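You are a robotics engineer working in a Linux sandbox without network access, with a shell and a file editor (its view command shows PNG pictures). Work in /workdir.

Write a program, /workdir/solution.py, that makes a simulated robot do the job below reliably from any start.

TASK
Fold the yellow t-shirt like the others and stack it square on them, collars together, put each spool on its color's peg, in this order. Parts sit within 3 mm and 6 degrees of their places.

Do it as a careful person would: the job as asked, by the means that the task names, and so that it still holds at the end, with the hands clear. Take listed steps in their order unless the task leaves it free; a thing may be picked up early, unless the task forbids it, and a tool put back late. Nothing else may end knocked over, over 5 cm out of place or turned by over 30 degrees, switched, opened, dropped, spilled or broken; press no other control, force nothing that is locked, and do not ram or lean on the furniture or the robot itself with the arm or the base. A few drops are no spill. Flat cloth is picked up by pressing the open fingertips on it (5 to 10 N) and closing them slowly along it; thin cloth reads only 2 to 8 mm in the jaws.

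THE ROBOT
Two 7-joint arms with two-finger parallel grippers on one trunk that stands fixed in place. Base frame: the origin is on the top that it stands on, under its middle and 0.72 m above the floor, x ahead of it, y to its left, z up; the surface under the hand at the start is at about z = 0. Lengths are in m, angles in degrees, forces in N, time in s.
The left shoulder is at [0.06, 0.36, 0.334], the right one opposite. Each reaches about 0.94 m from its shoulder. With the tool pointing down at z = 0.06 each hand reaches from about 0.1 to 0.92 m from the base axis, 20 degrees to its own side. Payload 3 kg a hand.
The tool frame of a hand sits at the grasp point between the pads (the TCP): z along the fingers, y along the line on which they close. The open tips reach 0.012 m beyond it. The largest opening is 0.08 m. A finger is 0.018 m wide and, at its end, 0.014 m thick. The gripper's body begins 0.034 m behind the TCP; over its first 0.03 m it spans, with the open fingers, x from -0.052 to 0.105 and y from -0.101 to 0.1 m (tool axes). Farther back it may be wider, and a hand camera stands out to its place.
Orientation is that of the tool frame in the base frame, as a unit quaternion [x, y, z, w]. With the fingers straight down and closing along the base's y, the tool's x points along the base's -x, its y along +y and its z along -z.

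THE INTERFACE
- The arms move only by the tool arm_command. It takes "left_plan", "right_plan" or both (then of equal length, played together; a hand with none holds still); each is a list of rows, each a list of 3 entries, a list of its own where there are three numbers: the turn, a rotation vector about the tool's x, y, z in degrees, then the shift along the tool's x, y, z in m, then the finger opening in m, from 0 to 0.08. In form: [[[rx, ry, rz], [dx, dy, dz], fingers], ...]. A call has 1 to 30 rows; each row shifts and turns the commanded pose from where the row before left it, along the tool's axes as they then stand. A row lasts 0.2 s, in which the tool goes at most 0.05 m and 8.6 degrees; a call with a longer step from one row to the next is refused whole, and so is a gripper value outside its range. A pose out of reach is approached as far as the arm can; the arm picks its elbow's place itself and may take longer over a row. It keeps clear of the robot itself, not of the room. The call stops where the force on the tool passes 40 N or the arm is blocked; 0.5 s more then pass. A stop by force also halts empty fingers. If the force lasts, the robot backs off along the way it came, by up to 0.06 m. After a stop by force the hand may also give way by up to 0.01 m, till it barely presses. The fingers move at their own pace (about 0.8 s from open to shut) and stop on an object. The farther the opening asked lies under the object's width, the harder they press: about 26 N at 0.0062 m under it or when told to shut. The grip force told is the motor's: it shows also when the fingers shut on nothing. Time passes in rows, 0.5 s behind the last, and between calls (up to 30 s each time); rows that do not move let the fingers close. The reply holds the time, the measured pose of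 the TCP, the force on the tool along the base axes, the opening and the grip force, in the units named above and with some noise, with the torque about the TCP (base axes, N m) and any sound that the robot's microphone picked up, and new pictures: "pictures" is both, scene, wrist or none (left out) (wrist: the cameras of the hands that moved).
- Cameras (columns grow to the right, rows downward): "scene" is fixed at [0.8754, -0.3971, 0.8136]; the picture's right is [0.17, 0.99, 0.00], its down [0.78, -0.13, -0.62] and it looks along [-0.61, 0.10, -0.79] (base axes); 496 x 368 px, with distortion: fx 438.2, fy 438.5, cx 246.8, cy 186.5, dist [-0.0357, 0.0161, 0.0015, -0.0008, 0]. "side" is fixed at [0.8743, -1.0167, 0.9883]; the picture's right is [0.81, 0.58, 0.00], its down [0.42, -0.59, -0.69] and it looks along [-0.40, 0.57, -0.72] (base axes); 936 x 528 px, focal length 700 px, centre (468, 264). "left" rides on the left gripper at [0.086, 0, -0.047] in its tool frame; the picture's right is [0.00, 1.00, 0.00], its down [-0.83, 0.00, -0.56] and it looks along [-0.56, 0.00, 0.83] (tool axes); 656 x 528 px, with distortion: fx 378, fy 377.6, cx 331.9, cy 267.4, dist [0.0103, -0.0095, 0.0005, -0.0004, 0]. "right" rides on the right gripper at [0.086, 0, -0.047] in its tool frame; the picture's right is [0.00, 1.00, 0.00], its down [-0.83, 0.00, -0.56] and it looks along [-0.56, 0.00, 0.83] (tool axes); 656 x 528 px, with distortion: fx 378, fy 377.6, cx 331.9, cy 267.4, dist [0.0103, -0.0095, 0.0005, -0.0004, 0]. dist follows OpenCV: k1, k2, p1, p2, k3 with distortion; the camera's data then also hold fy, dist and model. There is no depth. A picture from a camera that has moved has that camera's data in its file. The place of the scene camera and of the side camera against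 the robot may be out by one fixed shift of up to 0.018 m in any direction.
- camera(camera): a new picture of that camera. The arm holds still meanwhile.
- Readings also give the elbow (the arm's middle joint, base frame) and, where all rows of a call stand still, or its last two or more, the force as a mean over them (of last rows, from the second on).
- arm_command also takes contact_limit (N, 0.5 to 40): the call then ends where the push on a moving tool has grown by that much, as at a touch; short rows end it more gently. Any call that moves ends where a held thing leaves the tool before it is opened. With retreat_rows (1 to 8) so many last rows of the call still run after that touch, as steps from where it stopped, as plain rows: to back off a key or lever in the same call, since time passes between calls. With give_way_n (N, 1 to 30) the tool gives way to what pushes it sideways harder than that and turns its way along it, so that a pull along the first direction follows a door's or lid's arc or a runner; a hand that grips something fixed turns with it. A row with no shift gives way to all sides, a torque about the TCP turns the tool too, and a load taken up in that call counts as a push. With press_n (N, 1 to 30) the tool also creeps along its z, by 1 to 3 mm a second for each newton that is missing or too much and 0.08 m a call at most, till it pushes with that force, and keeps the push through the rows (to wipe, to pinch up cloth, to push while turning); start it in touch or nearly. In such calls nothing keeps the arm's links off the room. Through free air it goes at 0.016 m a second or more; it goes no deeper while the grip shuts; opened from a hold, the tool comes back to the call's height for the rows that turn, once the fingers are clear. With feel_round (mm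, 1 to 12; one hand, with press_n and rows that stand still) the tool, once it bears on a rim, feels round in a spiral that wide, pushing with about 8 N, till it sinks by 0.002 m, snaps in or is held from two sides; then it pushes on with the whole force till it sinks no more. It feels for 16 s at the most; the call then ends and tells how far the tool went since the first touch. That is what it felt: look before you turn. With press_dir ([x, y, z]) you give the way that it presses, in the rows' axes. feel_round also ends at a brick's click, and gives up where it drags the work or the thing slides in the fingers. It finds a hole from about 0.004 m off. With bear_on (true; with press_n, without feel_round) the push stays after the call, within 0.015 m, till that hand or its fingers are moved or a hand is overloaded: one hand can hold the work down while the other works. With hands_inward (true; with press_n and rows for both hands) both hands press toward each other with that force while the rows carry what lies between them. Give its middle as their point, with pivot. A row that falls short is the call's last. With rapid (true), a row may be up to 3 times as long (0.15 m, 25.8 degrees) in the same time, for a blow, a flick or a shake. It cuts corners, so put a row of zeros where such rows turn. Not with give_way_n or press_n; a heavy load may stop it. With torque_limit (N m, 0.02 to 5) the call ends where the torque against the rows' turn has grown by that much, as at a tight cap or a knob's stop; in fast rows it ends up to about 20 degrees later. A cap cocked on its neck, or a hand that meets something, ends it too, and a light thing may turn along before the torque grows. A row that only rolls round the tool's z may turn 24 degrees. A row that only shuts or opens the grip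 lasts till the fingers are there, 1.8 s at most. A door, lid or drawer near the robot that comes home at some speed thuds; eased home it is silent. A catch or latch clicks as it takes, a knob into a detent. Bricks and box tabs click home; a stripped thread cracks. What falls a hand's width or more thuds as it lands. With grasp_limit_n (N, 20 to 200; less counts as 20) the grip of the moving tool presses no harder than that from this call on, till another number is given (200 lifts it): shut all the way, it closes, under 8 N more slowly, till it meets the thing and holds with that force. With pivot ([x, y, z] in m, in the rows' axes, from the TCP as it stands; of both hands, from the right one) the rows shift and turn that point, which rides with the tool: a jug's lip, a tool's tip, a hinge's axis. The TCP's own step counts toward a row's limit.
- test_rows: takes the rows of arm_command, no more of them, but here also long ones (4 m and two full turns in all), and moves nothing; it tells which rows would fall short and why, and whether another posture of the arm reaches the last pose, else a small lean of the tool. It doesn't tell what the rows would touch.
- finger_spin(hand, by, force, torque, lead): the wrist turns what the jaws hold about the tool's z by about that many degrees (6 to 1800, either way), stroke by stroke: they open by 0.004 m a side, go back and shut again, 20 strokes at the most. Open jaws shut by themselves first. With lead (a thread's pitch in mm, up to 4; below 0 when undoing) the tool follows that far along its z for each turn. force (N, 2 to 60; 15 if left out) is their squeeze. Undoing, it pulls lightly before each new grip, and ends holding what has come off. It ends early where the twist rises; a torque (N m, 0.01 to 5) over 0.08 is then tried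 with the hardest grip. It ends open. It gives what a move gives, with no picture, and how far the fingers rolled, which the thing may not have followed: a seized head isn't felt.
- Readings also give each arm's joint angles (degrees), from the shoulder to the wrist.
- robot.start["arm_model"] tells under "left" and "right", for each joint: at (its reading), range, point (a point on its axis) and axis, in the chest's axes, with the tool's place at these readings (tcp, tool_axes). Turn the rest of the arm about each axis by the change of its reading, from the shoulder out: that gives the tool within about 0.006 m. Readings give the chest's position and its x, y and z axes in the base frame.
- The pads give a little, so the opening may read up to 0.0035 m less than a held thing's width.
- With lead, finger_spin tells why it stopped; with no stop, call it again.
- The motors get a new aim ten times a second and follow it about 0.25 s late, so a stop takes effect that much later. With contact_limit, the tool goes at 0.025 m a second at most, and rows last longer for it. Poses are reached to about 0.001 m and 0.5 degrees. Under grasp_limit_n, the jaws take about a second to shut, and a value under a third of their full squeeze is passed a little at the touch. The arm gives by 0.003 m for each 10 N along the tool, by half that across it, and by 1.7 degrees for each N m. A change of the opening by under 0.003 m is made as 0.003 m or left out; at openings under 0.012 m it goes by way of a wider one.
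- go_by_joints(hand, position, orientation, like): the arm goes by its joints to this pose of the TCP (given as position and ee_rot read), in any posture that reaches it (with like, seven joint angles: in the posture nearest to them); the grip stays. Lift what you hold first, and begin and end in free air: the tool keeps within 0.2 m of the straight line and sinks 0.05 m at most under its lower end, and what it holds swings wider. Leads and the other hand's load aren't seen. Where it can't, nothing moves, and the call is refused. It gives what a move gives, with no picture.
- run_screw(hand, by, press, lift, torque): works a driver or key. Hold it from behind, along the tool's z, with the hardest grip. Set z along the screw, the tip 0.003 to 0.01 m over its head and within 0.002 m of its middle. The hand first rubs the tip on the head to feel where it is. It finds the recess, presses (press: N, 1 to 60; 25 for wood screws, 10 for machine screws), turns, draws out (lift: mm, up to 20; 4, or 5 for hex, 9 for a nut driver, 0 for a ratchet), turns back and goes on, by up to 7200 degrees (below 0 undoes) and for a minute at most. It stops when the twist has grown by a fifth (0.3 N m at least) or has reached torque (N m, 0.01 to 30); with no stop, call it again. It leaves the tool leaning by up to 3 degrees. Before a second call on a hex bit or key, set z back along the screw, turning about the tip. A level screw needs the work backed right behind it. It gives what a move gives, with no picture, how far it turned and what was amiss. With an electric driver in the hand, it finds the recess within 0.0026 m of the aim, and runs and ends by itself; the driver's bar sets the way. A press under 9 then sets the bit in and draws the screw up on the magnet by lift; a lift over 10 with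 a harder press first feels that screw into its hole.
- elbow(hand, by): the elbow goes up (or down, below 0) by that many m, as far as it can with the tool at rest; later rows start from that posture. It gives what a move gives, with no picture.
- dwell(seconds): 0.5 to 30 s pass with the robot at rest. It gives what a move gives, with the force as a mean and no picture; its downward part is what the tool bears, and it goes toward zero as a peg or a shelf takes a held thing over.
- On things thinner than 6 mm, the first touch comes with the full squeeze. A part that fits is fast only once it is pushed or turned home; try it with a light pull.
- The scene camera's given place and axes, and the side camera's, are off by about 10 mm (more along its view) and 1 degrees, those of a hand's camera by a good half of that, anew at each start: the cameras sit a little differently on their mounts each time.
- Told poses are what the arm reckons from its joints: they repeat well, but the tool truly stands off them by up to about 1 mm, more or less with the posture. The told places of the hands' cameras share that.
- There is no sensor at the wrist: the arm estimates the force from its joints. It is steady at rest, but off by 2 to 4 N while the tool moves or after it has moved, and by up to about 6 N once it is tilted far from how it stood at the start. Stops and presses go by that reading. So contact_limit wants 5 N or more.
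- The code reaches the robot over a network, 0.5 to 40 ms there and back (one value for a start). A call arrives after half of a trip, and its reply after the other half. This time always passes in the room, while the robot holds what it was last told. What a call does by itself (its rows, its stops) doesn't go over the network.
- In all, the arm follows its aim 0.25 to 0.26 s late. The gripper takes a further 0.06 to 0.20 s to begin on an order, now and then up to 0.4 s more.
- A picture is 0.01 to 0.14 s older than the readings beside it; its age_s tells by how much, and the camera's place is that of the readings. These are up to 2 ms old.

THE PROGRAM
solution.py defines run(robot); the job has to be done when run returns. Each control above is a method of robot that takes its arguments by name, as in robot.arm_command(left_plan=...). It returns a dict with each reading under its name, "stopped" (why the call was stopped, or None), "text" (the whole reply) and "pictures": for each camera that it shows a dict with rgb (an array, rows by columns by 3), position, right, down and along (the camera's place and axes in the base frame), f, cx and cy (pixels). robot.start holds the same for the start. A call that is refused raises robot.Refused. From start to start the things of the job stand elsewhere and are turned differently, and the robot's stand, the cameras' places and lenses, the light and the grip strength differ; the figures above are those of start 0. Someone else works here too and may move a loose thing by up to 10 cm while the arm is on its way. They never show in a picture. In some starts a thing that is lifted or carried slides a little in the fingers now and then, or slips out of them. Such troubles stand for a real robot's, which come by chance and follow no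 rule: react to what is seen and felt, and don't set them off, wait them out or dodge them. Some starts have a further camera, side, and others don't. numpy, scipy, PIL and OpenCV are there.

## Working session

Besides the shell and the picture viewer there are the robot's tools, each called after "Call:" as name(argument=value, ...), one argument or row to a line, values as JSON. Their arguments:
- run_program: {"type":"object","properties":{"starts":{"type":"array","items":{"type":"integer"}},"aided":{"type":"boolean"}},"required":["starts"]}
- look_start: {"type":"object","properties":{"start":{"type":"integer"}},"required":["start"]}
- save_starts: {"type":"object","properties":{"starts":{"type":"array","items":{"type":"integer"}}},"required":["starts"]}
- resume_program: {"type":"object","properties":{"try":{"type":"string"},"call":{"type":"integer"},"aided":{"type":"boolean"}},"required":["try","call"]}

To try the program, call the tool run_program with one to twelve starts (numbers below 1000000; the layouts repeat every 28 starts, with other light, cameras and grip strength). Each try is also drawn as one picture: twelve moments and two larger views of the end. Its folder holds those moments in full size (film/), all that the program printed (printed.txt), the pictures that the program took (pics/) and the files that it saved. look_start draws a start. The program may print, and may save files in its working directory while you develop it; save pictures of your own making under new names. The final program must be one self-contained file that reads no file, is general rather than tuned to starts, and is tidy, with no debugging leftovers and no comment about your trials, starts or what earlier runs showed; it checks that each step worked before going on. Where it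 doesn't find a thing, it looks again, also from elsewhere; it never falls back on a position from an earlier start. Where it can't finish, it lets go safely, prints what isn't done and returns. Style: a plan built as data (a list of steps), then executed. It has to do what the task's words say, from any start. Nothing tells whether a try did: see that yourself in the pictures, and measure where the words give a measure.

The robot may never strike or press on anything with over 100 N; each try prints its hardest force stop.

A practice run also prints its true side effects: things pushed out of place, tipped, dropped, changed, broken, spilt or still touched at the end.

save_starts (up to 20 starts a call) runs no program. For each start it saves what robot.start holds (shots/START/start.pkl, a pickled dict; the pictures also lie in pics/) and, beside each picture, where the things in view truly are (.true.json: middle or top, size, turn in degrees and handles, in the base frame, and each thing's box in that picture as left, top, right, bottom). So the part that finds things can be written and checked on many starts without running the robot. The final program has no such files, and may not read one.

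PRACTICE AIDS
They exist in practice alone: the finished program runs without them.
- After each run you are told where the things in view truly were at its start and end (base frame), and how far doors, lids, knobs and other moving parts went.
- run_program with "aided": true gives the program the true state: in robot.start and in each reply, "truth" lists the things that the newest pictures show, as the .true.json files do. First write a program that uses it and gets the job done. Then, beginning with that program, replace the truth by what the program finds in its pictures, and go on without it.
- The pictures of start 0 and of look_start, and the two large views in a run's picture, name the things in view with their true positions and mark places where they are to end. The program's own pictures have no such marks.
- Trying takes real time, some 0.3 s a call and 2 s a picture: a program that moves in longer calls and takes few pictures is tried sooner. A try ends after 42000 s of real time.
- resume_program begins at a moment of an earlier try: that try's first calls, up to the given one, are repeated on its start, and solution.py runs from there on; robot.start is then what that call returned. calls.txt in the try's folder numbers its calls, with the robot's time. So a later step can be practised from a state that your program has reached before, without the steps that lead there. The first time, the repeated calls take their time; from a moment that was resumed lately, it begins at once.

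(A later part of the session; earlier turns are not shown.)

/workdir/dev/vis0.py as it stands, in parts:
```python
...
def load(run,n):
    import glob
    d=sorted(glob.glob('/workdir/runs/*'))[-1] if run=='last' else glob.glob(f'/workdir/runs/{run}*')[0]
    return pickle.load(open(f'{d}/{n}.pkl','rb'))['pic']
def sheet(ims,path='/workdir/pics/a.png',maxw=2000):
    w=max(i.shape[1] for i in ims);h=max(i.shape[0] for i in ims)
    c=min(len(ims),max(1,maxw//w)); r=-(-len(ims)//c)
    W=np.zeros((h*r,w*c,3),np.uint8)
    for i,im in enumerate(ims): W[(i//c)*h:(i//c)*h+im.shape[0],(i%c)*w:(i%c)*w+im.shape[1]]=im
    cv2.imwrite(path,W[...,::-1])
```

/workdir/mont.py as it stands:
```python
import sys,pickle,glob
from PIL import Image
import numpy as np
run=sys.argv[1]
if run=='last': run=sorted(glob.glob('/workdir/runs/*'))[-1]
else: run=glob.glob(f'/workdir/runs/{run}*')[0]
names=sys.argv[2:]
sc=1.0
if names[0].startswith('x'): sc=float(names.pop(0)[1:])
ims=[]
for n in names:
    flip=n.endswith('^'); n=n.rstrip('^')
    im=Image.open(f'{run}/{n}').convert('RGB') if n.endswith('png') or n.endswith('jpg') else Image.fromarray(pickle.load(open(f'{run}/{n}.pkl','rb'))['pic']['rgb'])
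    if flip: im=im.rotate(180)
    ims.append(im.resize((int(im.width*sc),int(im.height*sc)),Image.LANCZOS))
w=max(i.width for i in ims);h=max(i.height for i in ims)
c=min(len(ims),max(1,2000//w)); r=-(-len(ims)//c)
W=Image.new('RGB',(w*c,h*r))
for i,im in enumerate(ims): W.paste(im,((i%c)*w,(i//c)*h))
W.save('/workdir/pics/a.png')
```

Call:
run_program(
  starts=[0,2,3,4,9,10,11,13,17,18,22,25],
  aided=true,
)

```text
start 0: the program ran to its end; ended at 53 s after 55 calls; force stops 0; side effects: none; picture: runs/007_start0/film.png
truly, at the start (base frame, m): yellow t-shirt middle [0.356, -0.155, 0.002], its own corners (two of the hem, then the upper outer ends) [[0.587, 0.012, 0.002], [0.588, -0.321, 0.002], [0.241, -0.407, 0.003], [0.241, 0.097, 0.003]], the middle of its top edge [0.153, -0.155, 0.002], 100% lying open; red darning spool middle [0.464, -0.394, 0.022], turned 51.0 degrees; green darning spool middle [0.381, -0.367, 0.022], turned 131.0 degrees; white darning spool middle [0.436, -0.514, 0.022], turned 121.0 degrees; blue darning spool middle [0.53, -0.477, 0.022], turned -44.0 degrees; orange darning spool middle [0.394, -0.683, 0.022], turned -78.0 degrees; purple darning spool middle [0.517, -0.661, 0.022], turned -88.0 degrees; spool peg board middle [0.28, -0.54, 0.029], turned 90.0 degrees; folded blue t-shirt middle [0.449, 0.257, 0.031], turned 111.0 degrees; folded green t-shirt middle [0.446, 0.264, 0.01], turned 109.0 degrees
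truly, at the end (base frame, m): yellow t-shirt middle [0.356, -0.155, 0.002], its own corners (two of the hem, then the upper outer ends) [[0.587, 0.012, 0.002], [0.588, -0.321, 0.002], [0.241, -0.407, 0.003], [0.241, 0.097, 0.003]], the middle of its top edge [0.153, -0.155, 0.002], 100% lying open; red darning spool middle [0.464, -0.394, 0.022], turned 51.0 degrees; green darning spool middle [0.381, -0.367, 0.022], turned 131.0 degrees; white darning spool middle [0.436, -0.514, 0.022], turned 121.0 degrees; blue darning spool middle [0.53, -0.477, 0.022], turned -44.0 degrees; orange darning spool middle [0.394, -0.683, 0.022], turned -78.0 degrees; purple darning spool middle [0.517, -0.661, 0.022], turned -88.0 degrees; folded blue t-shirt middle [0.449, 0.257, 0.031], turned 111.0 degrees; folded green t-shirt middle [0.446, 0.264, 0.01], turned 109.0 degrees

start 2: the program ran to its end; ended at 49 s after 51 calls; force stops 0; side effects: none; picture: runs/007_start2/film.png
truly, at the start (base frame, m): yellow t-shirt middle [0.356, -0.105, 0.002], its own corners (two of the hem, then the upper outer ends) [[0.587, 0.062, 0.002], [0.588, -0.271, 0.002], [0.241, -0.357, 0.003], [0.241, 0.147, 0.003]], the middle of its top edge [0.153, -0.105, 0.002], 100% lying open; red darning spool middle [0.378, -0.332, 0.022], turned 78.0 degrees; green darning spool middle [0.38, -0.545, 0.022], turned -74.0 degrees; white darning spool middle [0.469, -0.354, 0.022], turned 131.0 degrees; blue darning spool middle [0.448, -0.455, 0.022], turned 10.0 degrees; orange darning spool middle [0.409, -0.394, 0.022], turned -118.0 degrees; purple darning spool middle [0.421, -0.599, 0.022], turned -20.0 degrees; spool peg board middle [0.28, -0.49, 0.029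], turned 90.0 degrees; folded blue t-shirt middle [0.431, 0.284, 0.031], turned 113.0 degrees
truly, at the end (base frame, m): yellow t-shirt middle [0.356, -0.105, 0.002], its own corners (two of the hem, then the upper outer ends) [[0.587, 0.062, 0.002], [0.588, -0.271, 0.002], [0.241, -0.357, 0.003], [0.241, 0.147, 0.003]], the middle of its top edge [0.153, -0.105, 0.002], 100% lying open; red darning spool middle [0.378, -0.332, 0.022], turned 78.0 degrees; green darning spool middle [0.38, -0.545, 0.022], turned -74.0 degrees; white darning spool middle [0.469, -0.354, 0.022], turned 131.0 degrees; blue darning spool middle [0.448, -0.455, 0.022], turned 10.0 degrees; orange darning spool middle [0.409, -0.394, 0.022], turned -118.0 degrees; purple darning spool middle [0.421, -0.599, 0.022], turned -20.0 degrees; spool peg board middle [0.28, -0.49, 0.029], turned 90.0 degrees; folded blue t-shirt middle [0.431, 0.284, 0.031], turned 113.0 degrees; folded green t-shirt middle [0.429, 0.292, 0.01], turned 110.0 degrees

start 3: the program ran to its end; ended at 48 s after 51 calls; force stops 0; side effects: none; picture: runs/007_start3/film.png
truly, at the start (base frame, m): yellow t-shirt middle [0.356, -0.055, 0.002], its own corners (two of the hem, then the upper outer ends) [[0.587, 0.112, 0.002], [0.588, -0.221, 0.002], [0.241, -0.307, 0.003], [0.241, 0.197, 0.003]], the middle of its top edge [0.153, -0.055, 0.002], 100% lying open; red darning spool middle [0.47, -0.419, 0.022], turned 114.0 degrees; green darning spool middle [0.554, -0.365, 0.022], turned 23.0 degrees; white darning spool middle [0.39, -0.553, 0.022], turned -169.0 degrees; blue darning spool middle [0.414, -0.479, 0.022], turned -99.0 degrees; orange darning spool middle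 [0.431, -0.349, 0.022], turned -119.0 degrees; purple darning spool middle [0.58, -0.475, 0.022], turned 50.0 degrees; spool peg board middle [0.28, -0.44, 0.029], turned 90.0 degrees
truly, at the end (base frame, m): yellow t-shirt middle [0.356, -0.055, 0.002], its own corners (two of the hem, then the upper outer ends) [[0.587, 0.112, 0.002], [0.588, -0.221, 0.002], [0.241, -0.307, 0.003], [0.241, 0.197, 0.003]], the middle of its top edge [0.153, -0.055, 0.002], 100% lying open; red darning spool middle [0.47, -0.419, 0.022], turned 114.0 degrees; green darning spool middle [0.554, -0.365, 0.022], turned 23.0 degrees; white darning spool middle [0.39, -0.553, 0.022], turned -169.0 degrees; blue darning spool middle [0.414, -0.479, 0.022], turned -99.0 degrees; orange darning spool middle [0.431, -0.349, 0.022], turned -119.0 degrees; purple darning spool middle [0.58, -0.475, 0.022], turned 50.0 degrees; spool peg board middle [0.28, -0.44, 0.029], turned 90.0 degrees; folded blue t-shirt middle [0.359, 0.331, 0.031], turned 109.0 degrees; folded green t-shirt middle [0.357, 0.337, 0.01], turned 107.0 degrees

start 4: the program ran to its end; ended at 48 s after 51 calls; force stops 0; side effects: none; picture: runs/007_start4/film.png
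truly, at the start (base frame, m): yellow t-shirt middle [0.356, -0.055, 0.002], its own corners (two of the hem, then the upper outer ends) [[0.587, 0.112, 0.002], [0.588, -0.221, 0.002], [0.241, -0.307, 0.003], [0.241, 0.197, 0.003]], the middle of its top edge [0.153, -0.055, 0.002], 100% lying open; red darning spool middle [0.297, -0.572, 0.022], turned -10.0 degrees; green darning spool middle [0.414, -0.278, 0.022], turned -115.0 degrees; white darning spool middle [0.458, -0.509, 0.022], turned -118.0 degrees; blue darning spool middle [0.414, -0.39, 0.022], turned -59.0 degrees; orange darning spool middle [0.388, -0.496, 0.022], turned -176.0 degrees; purple darning spool middle [0.583, -0.278, 0.022], turned -47.0 degrees; spool peg board middle [0.28, -0.44, 0.029], turned 90.0 degrees
truly, at the end (base frame, m): yellow t-shirt middle [0.356, -0.055, 0.002], its own corners (two of the hem, then the upper outer ends) [[0.587, 0.112, 0.002], [0.588, -0.221, 0.002], [0.241, -0.307, 0.003], [0.241, 0.197, 0.003]], the middle of its top edge [0.153, -0.055, 0.002], 100% lying open; red darning spool middle [0.297, -0.572, 0.022], turned -10.0 degrees; green darning spool middle [0.414, -0.278, 0.022], turned -115.0 degrees; white darning spool middle [0.458, -0.509, 0.022], turned -118.0 degrees; blue darning spool middle [0.414, -0.39, 0.022], turned -59.0 degrees; orange darning spool middle [0.388, -0.496, 0.022], turned -176.0 degrees; purple darning spool middle [0.583, -0.278, 0.022], turned -47.0 degrees; spool peg board middle [0.28, -0.44, 0.029], turned 90.0 degrees; folded blue t-shirt middle [0.406, 0.348, 0.031], turned 121.0 degrees; folded green t-shirt middle [0.403, 0.36, 0.01], turned 118.0 degrees

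start 9: the program ran to its end; ended at 48 s after 51 calls; force stops 0; side effects: none; picture: runs/007_start9/film.png
truly, at the start (base frame, m): yellow t-shirt middle [0.356, -0.055, 0.002], its own corners (two of the hem, then the upper outer ends) [[0.587, 0.112, 0.002], [0.588, -0.221, 0.002], [0.241, -0.307, 0.003], [0.241, 0.197, 0.003]], the middle of its top edge [0.153, -0.055, 0.002], 100% lying open; red darning spool middle [0.532, -0.457, 0.022], turned 122.0 degrees; green darning spool middle [0.439, -0.272, 0.022], turned 99.0 degrees; white darning spool middle [0.406, -0.59, 0.022], turned 104.0 degrees; blue darning spool middle [0.431, -0.38, 0.022], turned 109.0 degrees; orange darning spool middle [0.428, -0.437, 0.022], turned 84.0 degrees; purple darning spool middle [0.552, -0.337, 0.022], turned -178.0 degrees; spool peg board middle [0.28, -0.44, 0.029], turned 90.0 degrees
truly, at the end (base frame, m): yellow t-shirt middle [0.356, -0.055, 0.002], its own corners (two of the hem, then the upper outer ends) [[0.587, 0.112, 0.002], [0.588, -0.221, 0.002], [0.241, -0.307, 0.003], [0.241, 0.197, 0.003]], the middle of its top edge [0.153, -0.055, 0.002], 100% lying open; red darning spool middle [0.532, -0.457, 0.022], turned 122.0 degrees; green darning spool middle [0.439, -0.272, 0.022], turned 99.0 degrees; white darning spool middle [0.406, -0.59, 0.022], turned 104.0 degrees; blue darning spool middle [0.431, -0.38, 0.022], turned 109.0 degrees; orange darning spool middle [0.428, -0.437, 0.022], turned 84.0 degrees; purple darning spool middle [0.552, -0.337, 0.022], turned -178.0 degrees; spool peg board middle [0.28, -0.44, 0.029], turned 90.0 degrees; folded blue t-shirt middle [0.364, 0.338, 0.031], turned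 103.0 degrees; folded green t-shirt middle [0.362, 0.34, 0.01], turned 100.0 degrees

start 10: the program crashed; ended at 0 s after 1 calls; force stops 0; side effects: none; picture: runs/007_start10/film.png
truly, at the start (base frame, m): yellow t-shirt middle [0.356, -0.055, 0.002], its own corners (two of the hem, then the upper outer ends) [[0.587, 0.112, 0.002], [0.588, -0.221, 0.002], [0.241, -0.307, 0.003], [0.241, 0.197, 0.003]], the middle of its top edge [0.153, -0.055, 0.002], 100% lying open; red darning spool middle [0.448, -0.442, 0.022], turned -24.0 degrees; green darning spool middle [0.548, -0.3, 0.022], turned 120.0 degrees; white darning spool middle [0.405, -0.566, 0.022], turned -76.0 degrees; blue darning spool middle [0.542, -0.496, 0.022], turned 80.0 degrees; orange darning spool middle [0.431, -0.345, 0.022], turned -178.0 degrees; purple darning spool middle [0.574, -0.422, 0.022], turned -70.0 degrees; spool peg board middle [0.28, -0.44, 0.029], turned 90.0 degrees
truly, at the end (base frame, m): yellow t-shirt middle [0.356, -0.055, 0.002], its own corners (two of the hem, then the upper outer ends) [[0.587, 0.112, 0.002], [0.588, -0.221, 0.002], [0.241, -0.307, 0.003], [0.241, 0.197, 0.003]], the middle of its top edge [0.153, -0.055, 0.002], 100% lying open; red darning spool middle [0.448, -0.442, 0.022], turned -24.0 degrees; green darning spool middle [0.548, -0.3, 0.022], turned 120.0 degrees; white darning spool middle [0.405, -0.566, 0.022], turned -76.0 degrees; blue darning spool middle [0.542, -0.496, 0.022], turned 80.0 degrees; orange darning spool middle [0.431, -0.345, 0.022], turned -178.0 degrees; purple darning spool middle [0.574, -0.422, 0.022], turned -70.0 degrees; spool peg board middle [0.28, -0.44, 0.029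], turned 90.0 degrees
Traceback (most recent call last):
  File "solution.py", line 90, in run
    mv("a", left=[([0.42, -0.05, 0.45], down(0, 25))], right=[([0.47, -0.5, 0.33], down(0, 25))])
    ~~^^^^^^^^^^^^^^^^^^^^^^^^^^^^^^^^^^^^^^^^^^^^^^^^^^^^^^^^^^^^^^^^^^^^^^^^^^^^^^^^^^^^^^^^^^^
  File "solution.py", line 84, in mv
    r = g.move(step=0.048, **kw)
  File "solution.py", line 54, in move
    r = self.send(**kw, **opts)
  File "solution.py", line 23, in send
    self.last = self.robot.arm_command(**kw)
                ~~~~~~~~~~~~~~~~~~~~~~^^^^^^
Refused: 0.0801 is not a number from 0 to 0.08

start 11: the program ran to its end; ended at 46 s after 51 calls; force stops 0; side effects: none; picture: runs/007_start11/film.png
truly, at the start (base frame, m): yellow t-shirt middle [0.356, -0.055, 0.002], its own corners (two of the hem, then the upper outer ends) [[0.587, 0.112, 0.002], [0.588, -0.221, 0.002], [0.241, -0.307, 0.003], [0.241, 0.197, 0.003]], the middle of its top edge [0.153, -0.055, 0.002], 100% lying open; red darning spool middle [0.533, -0.512, 0.022], turned 157.0 degrees; green darning spool middle [0.453, -0.437, 0.022], turned -174.0 degrees; white darning spool middle [0.396, -0.436, 0.022], turned -58.0 degrees; blue darning spool middle [0.542, -0.345, 0.022], turned -69.0 degrees; orange darning spool middle [0.506, -0.435, 0.022], turned 170.0 degrees; purple darning spool middle [0.348, -0.568, 0.022], turned 56.0 degrees; spool peg board middle [0.28, -0.44, 0.029], turned 90.0 degrees
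truly, at the end (base frame, m): yellow t-shirt middle [0.356, -0.055, 0.002], its own corners (two of the hem, then the upper outer ends) [[0.587, 0.112, 0.002], [0.588, -0.221, 0.002], [0.241, -0.307, 0.003], [0.241, 0.197, 0.003]], the middle of its top edge [0.153, -0.055, 0.002], 100% lying open; red darning spool middle [0.533, -0.512, 0.022], turned 157.0 degrees; green darning spool middle [0.453, -0.437, 0.022], turned -174.0 degrees; white darning spool middle [0.396, -0.436, 0.022], turned -58.0 degrees; blue darning spool middle [0.542, -0.345, 0.022], turned -69.0 degrees; orange darning spool middle [0.506, -0.435, 0.022], turned 170.0 degrees; purple darning spool middle [0.348, -0.568, 0.022], turned 56.0 degrees; spool peg board middle [0.28, -0.44, 0.029], turned 90.0 degrees; folded blue t-shirt middle [0.338, 0.342, 0.031], turned 85.0 degrees; folded green t-shirt middle [0.34, 0.355, 0.01], turned 82.0 degrees

start 13: the program ran to its end; ended at 49 s after 51 calls; force stops 0; side effects: none; picture: runs/007_start13/film.png
truly, at the start (base frame, m): yellow t-shirt middle [0.356, -0.155, 0.002], its own corners (two of the hem, then the upper outer ends) [[0.587, 0.012, 0.002], [0.588, -0.321, 0.002], [0.241, -0.407, 0.003], [0.241, 0.097, 0.003]], the middle of its top edge [0.153, -0.155, 0.002], 100% lying open; red darning spool middle [0.498, -0.409, 0.022], turned 47.0 degrees; green darning spool middle [0.382, -0.528, 0.022], turned 101.0 degrees; white darning spool middle [0.49, -0.603, 0.022], turned -109.0 degrees; blue darning spool middle [0.436, -0.626, 0.022], turned 173.0 degrees; orange darning spool middle [0.563, -0.408, 0.022], turned -101.0 degrees; purple darning spool middle [0.361, -0.408,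 0.022], turned 109.0 degrees; spool peg board middle [0.28, -0.54, 0.029], turned 90.0 degrees
truly, at the end (base frame, m): yellow t-shirt middle [0.356, -0.155, 0.002], its own corners (two of the hem, then the upper outer ends) [[0.587, 0.012, 0.002], [0.588, -0.321, 0.002], [0.241, -0.407, 0.003], [0.241, 0.097, 0.003]], the middle of its top edge [0.153, -0.155, 0.002], 100% lying open; red darning spool middle [0.498, -0.409, 0.022], turned 47.0 degrees; green darning spool middle [0.478, -0.498, 0.022], turned 97.0 degrees; white darning spool middle [0.49, -0.603, 0.022], turned -109.0 degrees; blue darning spool middle [0.436, -0.626, 0.022], turned 173.0 degrees; orange darning spool middle [0.563, -0.408, 0.022], turned -101.0 degrees; purple darning spool middle [0.361, -0.408, 0.022], turned 109.0 degrees; spool peg board middle [0.28, -0.54, 0.029], turned 90.0 degrees; folded blue t-shirt middle [0.334, 0.218, 0.031], turned 88.0 degrees; folded green t-shirt middle [0.336, 0.229, 0.01], turned 85.0 degrees

start 17: the program crashed; ended at 0 s after 1 calls; force stops 0; side effects: none; picture: runs/007_start17/film.png
truly, at the start (base frame, m): yellow t-shirt middle [0.356, -0.055, 0.002], its own corners (two of the hem, then the upper outer ends) [[0.587, 0.112, 0.002], [0.588, -0.221, 0.002], [0.241, -0.307, 0.003], [0.241, 0.197, 0.003]], the middle of its top edge [0.153, -0.055, 0.002], 100% lying open; red darning spool middle [0.392, -0.458, 0.022], turned 2.0 degrees; green darning spool middle [0.481, -0.455, 0.022], turned -79.0 degrees; white darning spool middle [0.386, -0.561, 0.022], turned 172.0 degrees; blue darning spool middle [0.499, -0.315, 0.022], turned 135.0 degrees; orange darning spool middle [0.549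, -0.424, 0.022], turned 45.0 degrees; purple darning spool middle [0.4, -0.345, 0.022], turned -14.0 degrees; spool peg board middle [0.28, -0.44, 0.029], turned 90.0 degrees
truly, at the end (base frame, m): yellow t-shirt middle [0.356, -0.055, 0.002], its own corners (two of the hem, then the upper outer ends) [[0.587, 0.112, 0.002], [0.588, -0.221, 0.002], [0.241, -0.307, 0.003], [0.241, 0.197, 0.003]], the middle of its top edge [0.153, -0.055, 0.002], 100% lying open; red darning spool middle [0.392, -0.458, 0.022], turned 2.0 degrees; green darning spool middle [0.481, -0.455, 0.022], turned -79.0 degrees; white darning spool middle [0.386, -0.561, 0.022], turned 172.0 degrees; blue darning spool middle [0.499, -0.315, 0.022], turned 135.0 degrees; orange darning spool middle [0.549, -0.424, 0.022], turned 45.0 degrees; purple darning spool middle [0.4, -0.345, 0.022], turned -14.0 degrees; spool peg board middle [0.28, -0.44, 0.029], turned 90.0 degrees
Traceback (most recent call last):
  File "solution.py", line 90, in run
    mv("a", left=[([0.42, -0.05, 0.45], down(0, 25))], right=[([0.47, -0.5, 0.33], down(0, 25))])
    ~~^^^^^^^^^^^^^^^^^^^^^^^^^^^^^^^^^^^^^^^^^^^^^^^^^^^^^^^^^^^^^^^^^^^^^^^^^^^^^^^^^^^^^^^^^^^
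  File "solution.py", line 84, in mv
    r = g.move(step=0.048, **kw)
  File "solution.py", line 54, in move
    r = self.send(**kw, **opts)
  File "solution.py", line 23, in send
    self.last = self.robot.arm_command(**kw)
                ~~~~~~~~~~~~~~~~~~~~~~^^^^^^
Refused: 0.0801 is not a number from 0 to 0.08

start 18: the program ran to its end; ended at 48 s after 51 calls; force stops 0; side effects: none; picture: runs/007_start18/film.png
truly, at the start (base frame, m): yellow t-shirt middle [0.356, -0.155, 0.002], its own corners (two of the hem, then the upper outer ends) [[0.587, 0.012, 0.002], [0.588, -0.321, 0.002], [0.241, -0.407, 0.003], [0.241, 0.097, 0.003]], the middle of its top edge [0.153, -0.155, 0.002], 100% lying open; red darning spool middle [0.542, -0.532, 0.022], turned -177.0 degrees; green darning spool middle [0.523, -0.593, 0.022], turned -128.0 degrees; white darning spool middle [0.417, -0.57, 0.022], turned 19.0 degrees; blue darning spool middle [0.548, -0.38, 0.022], turned 132.0 degrees; orange darning spool middle [0.381, -0.348, 0.022], turned -30.0 degrees; purple darning spool middle [0.366, -0.682, 0.022], turned 154.0 degrees; spool peg board middle [0.28, -0.54, 0.029], turned 90.0 degrees
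truly, at the end (base frame, m): yellow t-shirt middle [0.356, -0.155, 0.002], its own corners (two of the hem, then the upper outer ends) [[0.587, 0.012, 0.002], [0.588, -0.321, 0.002], [0.241, -0.407, 0.003], [0.241, 0.097, 0.003]], the middle of its top edge [0.153, -0.155, 0.002], 100% lying open; red darning spool middle [0.542, -0.532, 0.022], turned -177.0 degrees; green darning spool middle [0.523, -0.593, 0.022], turned -128.0 degrees; white darning spool middle [0.417, -0.57, 0.022], turned 19.0 degrees; blue darning spool middle [0.548, -0.38, 0.022], turned 132.0 degrees; orange darning spool middle [0.381, -0.348, 0.022], turned -30.0 degrees; purple darning spool middle [0.366, -0.682, 0.022], turned 154.0 degrees; spool peg board middle [0.28, -0.54, 0.029], turned 90.0 degrees; folded blue t-shirt middle [0.399, 0.258, 0.031], turned 68.0 degrees; folded green t-shirt middle [0.405, 0.261, 0.01], turned 66.0 degrees

start 22: the program ran to its end; ended at 48 s after 51 calls; force stops 0; side effects: none; picture: runs/007_start22/film.png
truly, at the start (base frame, m): yellow t-shirt middle [0.356, -0.055, 0.002], its own corners (two of the hem, then the upper outer ends) [[0.587, 0.112, 0.002], [0.587, -0.221, 0.002], [0.241, -0.307, 0.003], [0.241, 0.197, 0.003]], the middle of its top edge [0.153, -0.055, 0.002], 100% lying open; red darning spool middle [0.431, -0.301, 0.022], turned 9.0 degrees; green darning spool middle [0.442, -0.441, 0.022], turned -98.0 degrees; white darning spool middle [0.412, -0.356, 0.022], turned 70.0 degrees; blue darning spool middle [0.5, -0.467, 0.022], turned 35.0 degrees; orange darning spool middle [0.535, -0.376, 0.022], turned 108.0 degrees; purple darning spool middle [0.545, -0.302, 0.022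], turned -79.0 degrees; spool peg board middle [0.28, -0.44, 0.029], turned 90.0 degrees
truly, at the end (base frame, m): yellow t-shirt middle [0.356, -0.055, 0.002], its own corners (two of the hem, then the upper outer ends) [[0.587, 0.112, 0.002], [0.587, -0.221, 0.002], [0.241, -0.307, 0.003], [0.241, 0.197, 0.003]], the middle of its top edge [0.153, -0.055, 0.002], 100% lying open; red darning spool middle [0.431, -0.301, 0.022], turned 9.0 degrees; green darning spool middle [0.393, -0.41, 0.022], turned -98.0 degrees; white darning spool middle [0.412, -0.356, 0.022], turned 70.0 degrees; blue darning spool middle [0.5, -0.467, 0.022], turned 35.0 degrees; orange darning spool middle [0.535, -0.376, 0.022], turned 108.0 degrees; purple darning spool middle [0.545, -0.302, 0.022], turned -79.0 degrees; spool peg board middle [0.28, -0.44, 0.029], turned 90.0 degrees; folded blue t-shirt middle [0.369, 0.363, 0.031], turned 95.0 degrees; folded green t-shirt middle [0.367, 0.369, 0.01], turned 92.0 degrees

start 25: the program ran to its end; ended at 45 s after 51 calls; force stops 0; side effects: none; picture: runs/007_start25/film.png
truly, at the start (base frame, m): yellow t-shirt middle [0.356, -0.155, 0.002], its own corners (two of the hem, then the upper outer ends) [[0.587, 0.012, 0.002], [0.588, -0.321, 0.002], [0.241, -0.407, 0.003], [0.241, 0.097, 0.003]], the middle of its top edge [0.153, -0.155, 0.002], 100% lying open; red darning spool middle [0.493, -0.413, 0.022], turned -175.0 degrees; green darning spool middle [0.435, -0.465, 0.022], turned 112.0 degrees; white darning spool middle [0.35, -0.663, 0.022], turned 63.0 degrees; blue darning spool middle [0.575, -0.431, 0.022], turned -61.0 degrees; orange darning spool middle [0.354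, -0.418, 0.022], turned 75.0 degrees; purple darning spool middle [0.48, -0.632, 0.022], turned -77.0 degrees; spool peg board middle [0.28, -0.54, 0.029], turned 90.0 degrees
truly, at the end (base frame, m): yellow t-shirt middle [0.356, -0.155, 0.002], its own corners (two of the hem, then the upper outer ends) [[0.587, 0.012, 0.002], [0.588, -0.321, 0.002], [0.241, -0.407, 0.003], [0.241, 0.097, 0.003]], the middle of its top edge [0.153, -0.155, 0.002], 100% lying open; red darning spool middle [0.493, -0.413, 0.022], turned -175.0 degrees; green darning spool middle [0.435, -0.465, 0.022], turned 112.0 degrees; white darning spool middle [0.35, -0.663, 0.022], turned 63.0 degrees; blue darning spool middle [0.575, -0.431, 0.022], turned -61.0 degrees; orange darning spool middle [0.354, -0.418, 0.022], turned 75.0 degrees; purple darning spool middle [0.48, -0.632, 0.022], turned -77.0 degrees; spool peg board middle [0.28, -0.54, 0.029], turned 90.0 degrees; folded blue t-shirt middle [0.371, 0.242, 0.031], turned 79.0 degrees; folded green t-shirt middle [0.375, 0.254, 0.01], turned 77.0 degrees
```

```bash
cd /workdir; ls runs; python3 mont.py 007_start0 x0.6 cl0 cl1 cl3 pile1 sp0 sp1 near0 board0 board1 hand^
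```

```text
003_start1
004_start1
005_start0
005_start1
006_start1
006_start3
006_start4
006_start5
007_start0
007_start10
007_start11
007_start13
007_start17
007_start18
007_start2
007_start22
007_start25
007_start3
007_start4
007_start9
```

View /workdir/pics/a.png

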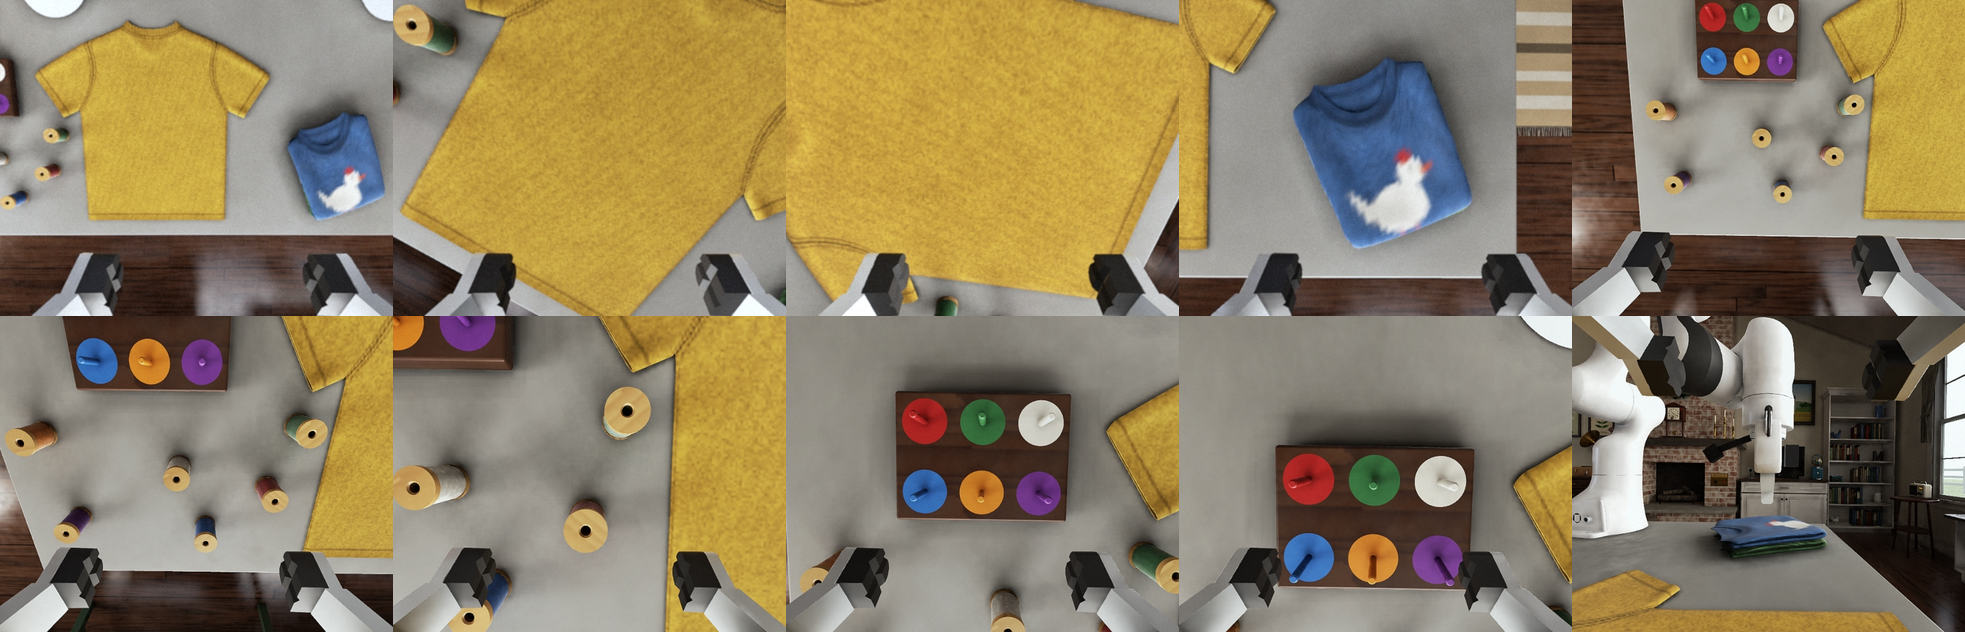

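```bash
cd /workdir
cat > dev/p1_base.py <<'E'
"""Fold the yellow t-shirt onto the pile, then put each spool on the peg of its colour.

Lengths are in metres and angles in degrees, in the robot's base frame.
"""
import itertools
import math
from dataclasses import dataclass

import cv2
import numpy as np
from scipy.optimize import least_squares, linear_sum_assignment
from scipy.spatial.transform import Rotation

HANDS = ("left", "right")
UP = np.array([0.0, 0.0, 1.0])
FULL_OPENING = 0.08
TIP = 0.012                                     # the fingertips' reach beyond the TCP
LENS_PLACE = np.array([0.086, 0.0, -0.047])     # the hand camera, in the tool frame
LENS_AXIS = np.array([-0.56, 0.0, 0.83])


class StepFailed(Exception):
    """A step could not be completed."""


def down(yaw=0.0, pitch=0.0, roll=0.0):
    """Fingers down, leaning by pitch toward -x and by roll toward +y, then turned by yaw."""
    lean = Rotation.from_euler("yxz", [pitch, roll, yaw], degrees=True)
    return lean * Rotation.from_quat([0, 1, 0, 0])


def heading(angle):
    """The level unit vector at this angle from the x axis."""
    return np.array([math.cos(math.radians(angle)), math.sin(math.radians(angle)), 0.0])


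def at_height(point, z):
    return np.array([point[0], point[1], z])


def distance(a, b):
    """The level distance between two points."""
    return math.hypot(a[0] - b[0], a[1] - b[1])


@dataclass
class Frame:
    """A level frame: s runs along its heading and t to the left of that."""
    origin: np.ndarray
    angle: float

    def point(self, s, t, z=0.0):
        return at_height(self.origin, z) + s * heading(self.angle) + t * heading(self.angle + 90)

    def local(self, points):
        axes = np.array([heading(self.angle)[:2], heading(self.angle + 90)[:2]])
        return (np.asarray(points)[..., :2] - self.origin[:2]) @ axes.T
E
cat > dev/p2_camera.py <<'E'


# ---------------------------------------------------------------- pictures

class View:
    """One picture of a hand camera, with its geometry corrected for the camera's true mount."""

    def __init__(self, picture, opening, mount=np.zeros(6)):
        self.picture, self.opening, self.rgb = picture, opening, picture["rgb"]
        told = Rotation.from_matrix(np.column_stack([picture[k] for k in ("right", "down", "along")]))
        self.position = np.asarray(picture["position"]) + told.apply(mount[:3])
        self.axes = (told * Rotation.from_rotvec(mount[3:])).as_matrix()
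        self.matrix = np.array([[picture["f"], 0, picture["cx"]],
                                [0, picture.get("fy", picture["f"]), picture["cy"]], [0, 0, 1.0]])
        self.dist = np.asarray(picture.get("dist", np.zeros(5)), float)
        tilt = math.atan2(-LENS_AXIS[0], LENS_AXIS[2])
        lens_in_tool = Rotation.from_euler("zy", [math.pi / 2, -tilt])
        self.tool_rot = told * lens_in_tool.inv()
        self.tool_position = np.asarray(picture["position"]) - self.tool_rot.apply(LENS_PLACE)

    def remounted(self, mount):
        return View(self.picture, self.opening, mount)

    def project(self, points):
        """The pixels of points; those behind the camera or far out of its view land outside the picture."""
        local = (np.asarray(points, float) - self.position) @ self.axes
        depth = np.maximum(local[..., 2], 1e-4)
        x, y = np.clip(local[..., 0] / depth, -1.3, 1.3), np.clip(local[..., 1] / depth, -1.3, 1.3)
        k1, k2, p1, p2, k3 = self.dist
        r2 = x * x + y * y
        radial = 1 + r2 * (k1 + r2 * (k2 + r2 * k3))
        u = x * radial + 2 * p1 * x * y + p2 * (r2 + 2 * x * x)
        v = y * radial + p1 * (r2 + 2 * y * y) + 2 * p2 * x * y
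        return np.stack([u, v], -1) * np.diag(self.matrix)[:2] + self.matrix[:2, 2]

    def rays(self, pixels):
        flat = cv2.undistortPoints(np.asarray(pixels, float).reshape(-1, 1, 2), self.matrix, self.dist)[:, 0]
        return np.column_stack([flat, np.ones(len(flat))]) @ self.axes.T

    def ground(self, pixels, z):
        """Where the pixels' rays meet the level plane at height z."""
        rays = self.rays(pixels)
        return self.position + rays * ((z - self.position[2]) / rays[:, 2:])

    def clear(self):
        """The pixels that the fingers do not hide."""
        mask = np.full(self.rgb.shape[:2], 255, np.uint8)
        for side in (-1, 1):
            inner = self.opening / 2 - 0.002
            corners = [(x, side * (inner + y), z) for x in (-0.011, 0.011)
                       for y, z in ((0, 0.013), (0.018, 0.013), (0, -0.012), (0.008, -0.035), (0.04, -0.035))]
            pixels = self.project(self.tool_position + self.tool_rot.apply(corners))
            cv2.fillConvexPoly(mask, cv2.convexHull(pixels.astype(np.int32)), 0)
        return cv2.erode(mask, np.ones((13, 13), np.uint8))


class Plan:
    """A view redrawn from above on the level plane at height z: rows run along x and columns along y."""

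    def __init__(self, view, centre, size, z, cell=0.001):
        self.cell, self.z = cell, z
        self.corner = np.asarray(centre[:2], float) - np.asarray(size) / 2
        rows, columns = np.mgrid[:round(size[0] / cell), :round(size[1] / cell)]
        maps = view.project(self.points(np.stack([columns, rows], -1))).astype(np.float32)
        self.rgb = cv2.remap(view.rgb, maps, None, cv2.INTER_LINEAR)
        self.seen = cv2.remap(view.clear(), maps, None, cv2.INTER_LINEAR) == 255
        self.hsv = cv2.cvtColor(cv2.GaussianBlur(self.rgb, (0, 0), 0.8), cv2.COLOR_RGB2HSV)

    def points(self, cells):
        """The places of cells, each given as column and row."""
        xy = self.corner + np.asarray(cells, float)[..., ::-1] * self.cell
        return np.concatenate([xy, np.full(xy.shape[:-1] + (1,), self.z)], -1)

    def cells(self, points):
        return ((np.asarray(points)[..., :2] - self.corner) / self.cell)[..., ::-1]


def disc(radius):
    return cv2.getStructuringElement(cv2.MORPH_ELLIPSE, (2 * radius + 1, 2 * radius + 1))


def contours_of(mask):
    found = cv2.findContours(mask.astype(np.uint8), cv2.RETR_EXTERNAL, cv2.CHAIN_APPROX_NONE)[0]
    return sorted(found, key=cv2.contourArea, reverse=True)


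def filled(contour, shape):
    return cv2.drawContours(np.zeros(shape[:2], np.uint8), [contour], -1, 1, -1) > 0


def is_yellow(hsv):
    return (hsv[..., 0] >= 14) & (hsv[..., 0] <= 33) & (hsv[..., 1] > 125) & (hsv[..., 2] > 55)


def weave(plan):
    """The fine texture of a plan, free of shading."""
    grey = cv2.cvtColor(plan.rgb, cv2.COLOR_RGB2GRAY).astype(np.float32)
    return cv2.GaussianBlur(grey, (0, 0), 1.0) / (cv2.GaussianBlur(grey, (0, 0), 6) + 1) - 1


def match_weave(first, second, centre, z, search):
    """Pairs of pixels, one in each view, that show the same spot of the yellow cloth."""
    plans = [Plan(view, centre, (0.5, 0.5), z) for view in (first, second)]
    half = 16
    usable = cv2.erode((plans[0].seen & plans[1].seen & is_yellow(plans[0].hsv)).astype(np.uint8),
                       np.ones((2 * half + 1,) * 2, np.uint8))
    a, b = map(weave, plans)
    margin, pairs = half + search, []
    for row, column in itertools.product(range(margin, 500 - margin, 20), repeat=2):
        if not usable[row, column]:
            continue
        score = cv2.matchTemplate(b[row - margin:row + margin + 1, column - margin:column + margin + 1],
                                  a[row - half:row + half + 1, column - half:column + half + 1],
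                                  cv2.TM_CCOEFF_NORMED)
        _, best, _, (j, i) = cv2.minMaxLoc(score)
        if best > 0.5 and 0 < i < 2 * search and 0 < j < 2 * search:
            peak = [(p - n) / (2 * (p + n - 2 * best) - 1e-9)
                    for p, n in ((score[i, j - 1], score[i, j + 1]), (score[i - 1, j], score[i + 1, j]))]
            pairs.append([(column, row), (column + j - search + peak[0], row + i - search + peak[1])])
    spots = plans[0].points(np.reshape(pairs, (-1, 2, 2)))
    return first.project(spots[:, 0]), second.project(spots[:, 1])


def fit_mount(views, centre, z):
    """The camera's shift and turn on its mount that make its views of flat cloth agree, and their misfit."""
    mount, misfit = np.zeros(6), math.inf
    for search in (32, 5):
        now = [view.remounted(mount) for view in views]
        matches = [(i, j, *match_weave(now[i], now[j], centre, z, search))
                   for i, j in itertools.combinations(range(len(views)), 2)]
        matches = [match for match in matches if len(match[2]) >= 8]
        if len(matches) < len(views):
            return mount, math.inf

        def gaps(guess):
            trial = [view.remounted(guess) for view in views]
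            apart = [(trial[i].ground(p, z) - trial[j].ground(q, z))[:, :2].ravel() for i, j, p, q in matches]
            return np.concatenate(apart + [guess * 0.02])

        fit = least_squares(gaps, mount, loss="soft_l1", f_scale=0.0005, x_scale=0.01)
        mount, misfit = fit.x, np.median(np.abs(fit.fun))
    return mount, misfit
E
cat > dev/t_cal.py <<'E'
import pickle,glob,time,sys
exec(open('/workdir/dev/p1_base.py').read()+open('/workdir/dev/p2_camera.py').read())
from vis0 import sheet
def raw(s,n,run='007'): return pickle.load(open(f'/workdir/runs/{run}_start{s}/{n}.pkl','rb'))
M={}
for s in [0,2,3,4,9,11,13,18,22,25]:
    yc=[t for t in raw(s,'cl0')['truth'] if 'yellow' in t['name']][0]['centre'][1]
    for h,p in(('left','cl'),('right','cr')):
        t=time.time()
        V=[View(raw(s,f'{p}{i}')['pic'],0.08) for i in range(4)]
        m,e=fit_mount(V,(0.39,yc),0.004); M[s,h]=m
        print(s,h,(m[:3]*1000).round(1),np.degrees(m[3:]).round(2),'%.2f mm %.1fs'%(e*1000,time.time()-t), (V[0].tool_position-raw(s,p+'0')['last'][h+'_position']).round(4))
pickle.dump(M,open('/workdir/dev/mounts.pkl','wb'))
ims=[]
for s,h,n in[(0,'left','cl1'),(0,'right','cr1'),(3,'right','board1')]:
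    v=View(raw(s,n)['pic'],0.08,M[s,h]); im=v.rgb.copy(); im[v.clear()==0]//=2; ims.append(im[::2,::2])
sheet(ims)
E
cd dev; python3 t_cal.py
```

```text
0 left [-7.7 -5.1 -2. ] [ 0.45  0.55 -0.52] 0.11 mm 1.7s [ 0.0005 -0.0001 -0.0002]
0 right [ 3.3  0.7 -1.6] [ 0.   -0.18 -0.85] 0.13 mm 1.7s [0.0014 0.0007 0.0012]
2 left [ 4.8 -4.5  0.9] [-0.43  0.4  -0.29] 0.13 mm 1.5s [ 0.0007 -0.     -0.    ]
2 right [ 2.5 -4.9 -5.2] [ 0.18 -0.18  0.74] 0.07 mm 2.5s [-0.0002  0.0005  0.0012]
3 left [ 1.9  0.6 -3. ] [0.45 0.14 0.1 ] 0.10 mm 2.6s [ 0.0006 -0.0004 -0.0001]
3 right [1.7 0.8 9.9] [-0.39  0.57 -0.44] 0.14 mm 2.4s [0.0006 0.0007 0.0013]
4 left [-2.5  0.8 15.9] [-0.05 -0.17  0.47] 0.11 mm 1.5s [ 0.0004  0.0003 -0.0003]
4 right [6.3 3.5 8.5] [ 0.16 -0.12 -0.14] 0.12 mm 1.4s [ 0.0007 -0.0011  0.0016]
9 left [ 6.9  4.5 -9.7] [-0.68 -0.13  0.03] 0.09 mm 1.5s [ 0.0011 -0.0002 -0.0001]
9 right [-0.1 -3.5  9.5] [-0.07  0.55  0.06] 0.13 mm 1.4s [-0.0005  0.0003  0.0018]
11 left [ 1.1 -1.  -4.3] [-0.22  0.17  0.23] 0.11 mm 1.4s [ 0.0008  0.0004 -0.0002]
11 right [ 0.1  1.4 -7.3] [-0.39  0.48  0.45] 0.07 mm 1.4s [ 0.0001 -0.0005  0.0012]
13 left [-0.2  0.3  1.7] [0.37 0.08 0.35] 0.09 mm 1.5s [ 0.0003  0.0006 -0.0002]
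13 right [ 4.7 -1.1 14.3] [ 0.42 -0.52  0.04] 0.18 mm 1.5s [ 0.0015 -0.0011  0.0019]
18 left [ 0.5 -0.6  2.5] [-0.28  0.51 -0.1 ] 0.15 mm 1.6s [ 0.0008 -0.0001  0.0002]
18 right [  0.1  -2.8 -17.2] [ 0.32  0.75 -0.72] 0.10 mm 1.5s [ 0.0008  0.0011 -0.0026]
22 left [ 3.3 -4.7  1.9] [ 0.33  0.23 -0.07] 0.07 mm 1.7s [ 0.0004  0.0004 -0.0001]
22 right [  1.8  -1.2 -21.2] [ 0.38 -0.01  0.14] 0.12 mm 1.7s [ 0.0026 -0.0009 -0.0065]
25 left [-0.1 -1.6  0.5] [ 0.44  0.06 -0.19] 0.11 mm 1.6s [ 0.0005 -0.0005 -0.0002]
25 right [-1.3 -1.3  4.8] [-0.25  0.08  0.24] 0.12 mm 1.5s [0.0008 0.0012 0.0018]
```

View /workdir/pics/a.png

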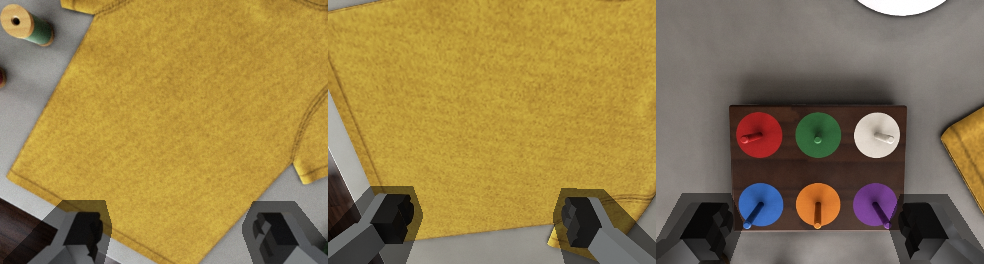

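```bash
cd /workdir
cd dev; python3 - <<'E'
s=open('p2_camera.py').read()
s=s.replace('''    def __init__(self, picture, opening, mount=np.zeros(6)):
        self.picture, self.opening, self.rgb = picture, opening, picture["rgb"]
''','''    def __init__(self, picture, hand, mount):
        self.picture, self.hand, self.rgb = picture, hand, picture["rgb"]
''')
s=s.replace('''        tilt = math.atan2(-LENS_AXIS[0], LENS_AXIS[2])
        lens_in_tool = Rotation.from_euler("zy", [math.pi / 2, -tilt])
        self.tool_rot = told * lens_in_tool.inv()
        self.tool_position = np.asarray(picture["position"]) - self.tool_rot.apply(LENS_PLACE)
''','')
s=s.replace("View(self.picture, self.opening, mount)","View(self.picture, self.hand, mount)")
s=s.replace("inner = self.opening / 2 - 0.002","inner = self.hand.opening / 2 - 0.002")
s=s.replace("self.tool_position + self.tool_rot.apply(corners)","self.hand.position + self.hand.rotation.apply(corners)")
open('p2_camera.py','w').write(s)
s=open('p1_base.py').read()
s+='''

@dataclass
class Pose:
    """A hand's TCP, orientation and opening; None stands for 'as it is'."""
    position: np.ndarray = None
    rotation: Rotation = None
    opening: float = None
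'''
open('p1_base.py','w').write(s)
E
cat > common.py <<'E'
import pickle,glob,time,sys,os
for f in sorted(glob.glob('/workdir/dev/p[0-9]_*.py')): exec(open(f).read())
from vis0 import sheet
M=pickle.load(open('/workdir/dev/mounts.pkl','rb'))
S7=[0,2,3,4,9,11,13,18,22,25]
def raw(s,n,run='007'): return pickle.load(open(f'/workdir/runs/{run}_start{s}/{n}.pkl','rb'))
def view(s,n,h,run='007'):
    d=raw(s,n,run); l=d['last']
    return View(d['pic'],Pose(np.array(l[h+'_position']),Rotation.from_quat(l[h+'_ee_rot']),l[h+'_finger_gap']),M.get((s,h),np.zeros(6)))
def tr(s,n,key,run='007'): return [t for t in raw(s,n,run)['truth'] if key in t['name']]
E
python3 - <<'E'
from common import *
ims=[]
for z in(0.018,0.022):
  for n in['board0','board1','sp1']:
    p=Plan(view(3,n,'right'),(0.28,-0.44),(0.16,0.2),z,0.0005); ims.append(p.rgb)
# triangulate discs
for s in S7[:4]:
    pts=[]
    for n in['board0','board1','sp2']:
        v=view(s,n,'right'); yb=tr(s,'board0','board')[0]['centre'][1]
        p=Plan(v,(0.28,yb),(0.16,0.2),0.02,0.0005)
        m=(p.hsv[...,0]>45)&(p.hsv[...,0]<85)&(p.hsv[...,1]>60)
        c=contours_of(m)[0]; (u,w),(a,b),_=cv2.fitEllipse(c)
        P=p.points([u,w]); pts.append((v.position,P-v.position,a*0.0005,b*0.0005))
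    A=sum(np.eye(3)-np.outer(d,d)/(d@d) for o,d,*_ in pts); b=sum((np.eye(3)-np.outer(d,d)/(d@d))@o for o,d,*_ in pts)
    print(s,np.linalg.solve(A,b).round(4),[np.round(q[2:],4) for q in pts])
v=view(3,'near0','right'); t=v.hand.position
ims.append(Plan(v,t,(0.08,0.1),0.044,0.00025).rgb)
v=view(3,'board1','right')
ims.append(Plan(v,(0.244,-0.44),(0.04,0.05),0.057,0.000125).rgb)
v=view(0,'hand','right')
X,Z=np.meshgrid(np.arange(-0.12,0.08,0.0005),np.arange(0.14,-0.02,-0.0005))
uv=v.project(np.stack([0.45+X,0.15+0*X,0.12+Z],-1)).astype(np.float32)
im=cv2.remap(v.rgb,uv,None,cv2.INTER_CUBIC)
for k in range(0,400,40): im[:,k]=im[:,k]//2+(0,100,100); 
for k in range(0,320,40): im[k]=im[k]//2+(0,100,100)
ims.append(im)
sheet(ims,maxw=1200)
E
```

```text
0 [ 0.2475 -0.5395  0.0162] [array([0.0418, 0.0421]), array([0.042 , 0.0421]), array([0.0351, 0.0439])]
2 [ 0.2467 -0.4899  0.0221] [array([0.042 , 0.0422]), array([0.0422, 0.0424]), array([0.0418, 0.0423])]
3 [ 0.2467 -0.4393  0.0066] [array([0.0419, 0.0421]), array([0.042 , 0.0422]), array([0.0233, 0.0452])]
4 [ 0.2465 -0.4415  0.008 ] [array([0.0423, 0.0424]), array([0.0425, 0.0426]), array([0.0257, 0.0456])]
```

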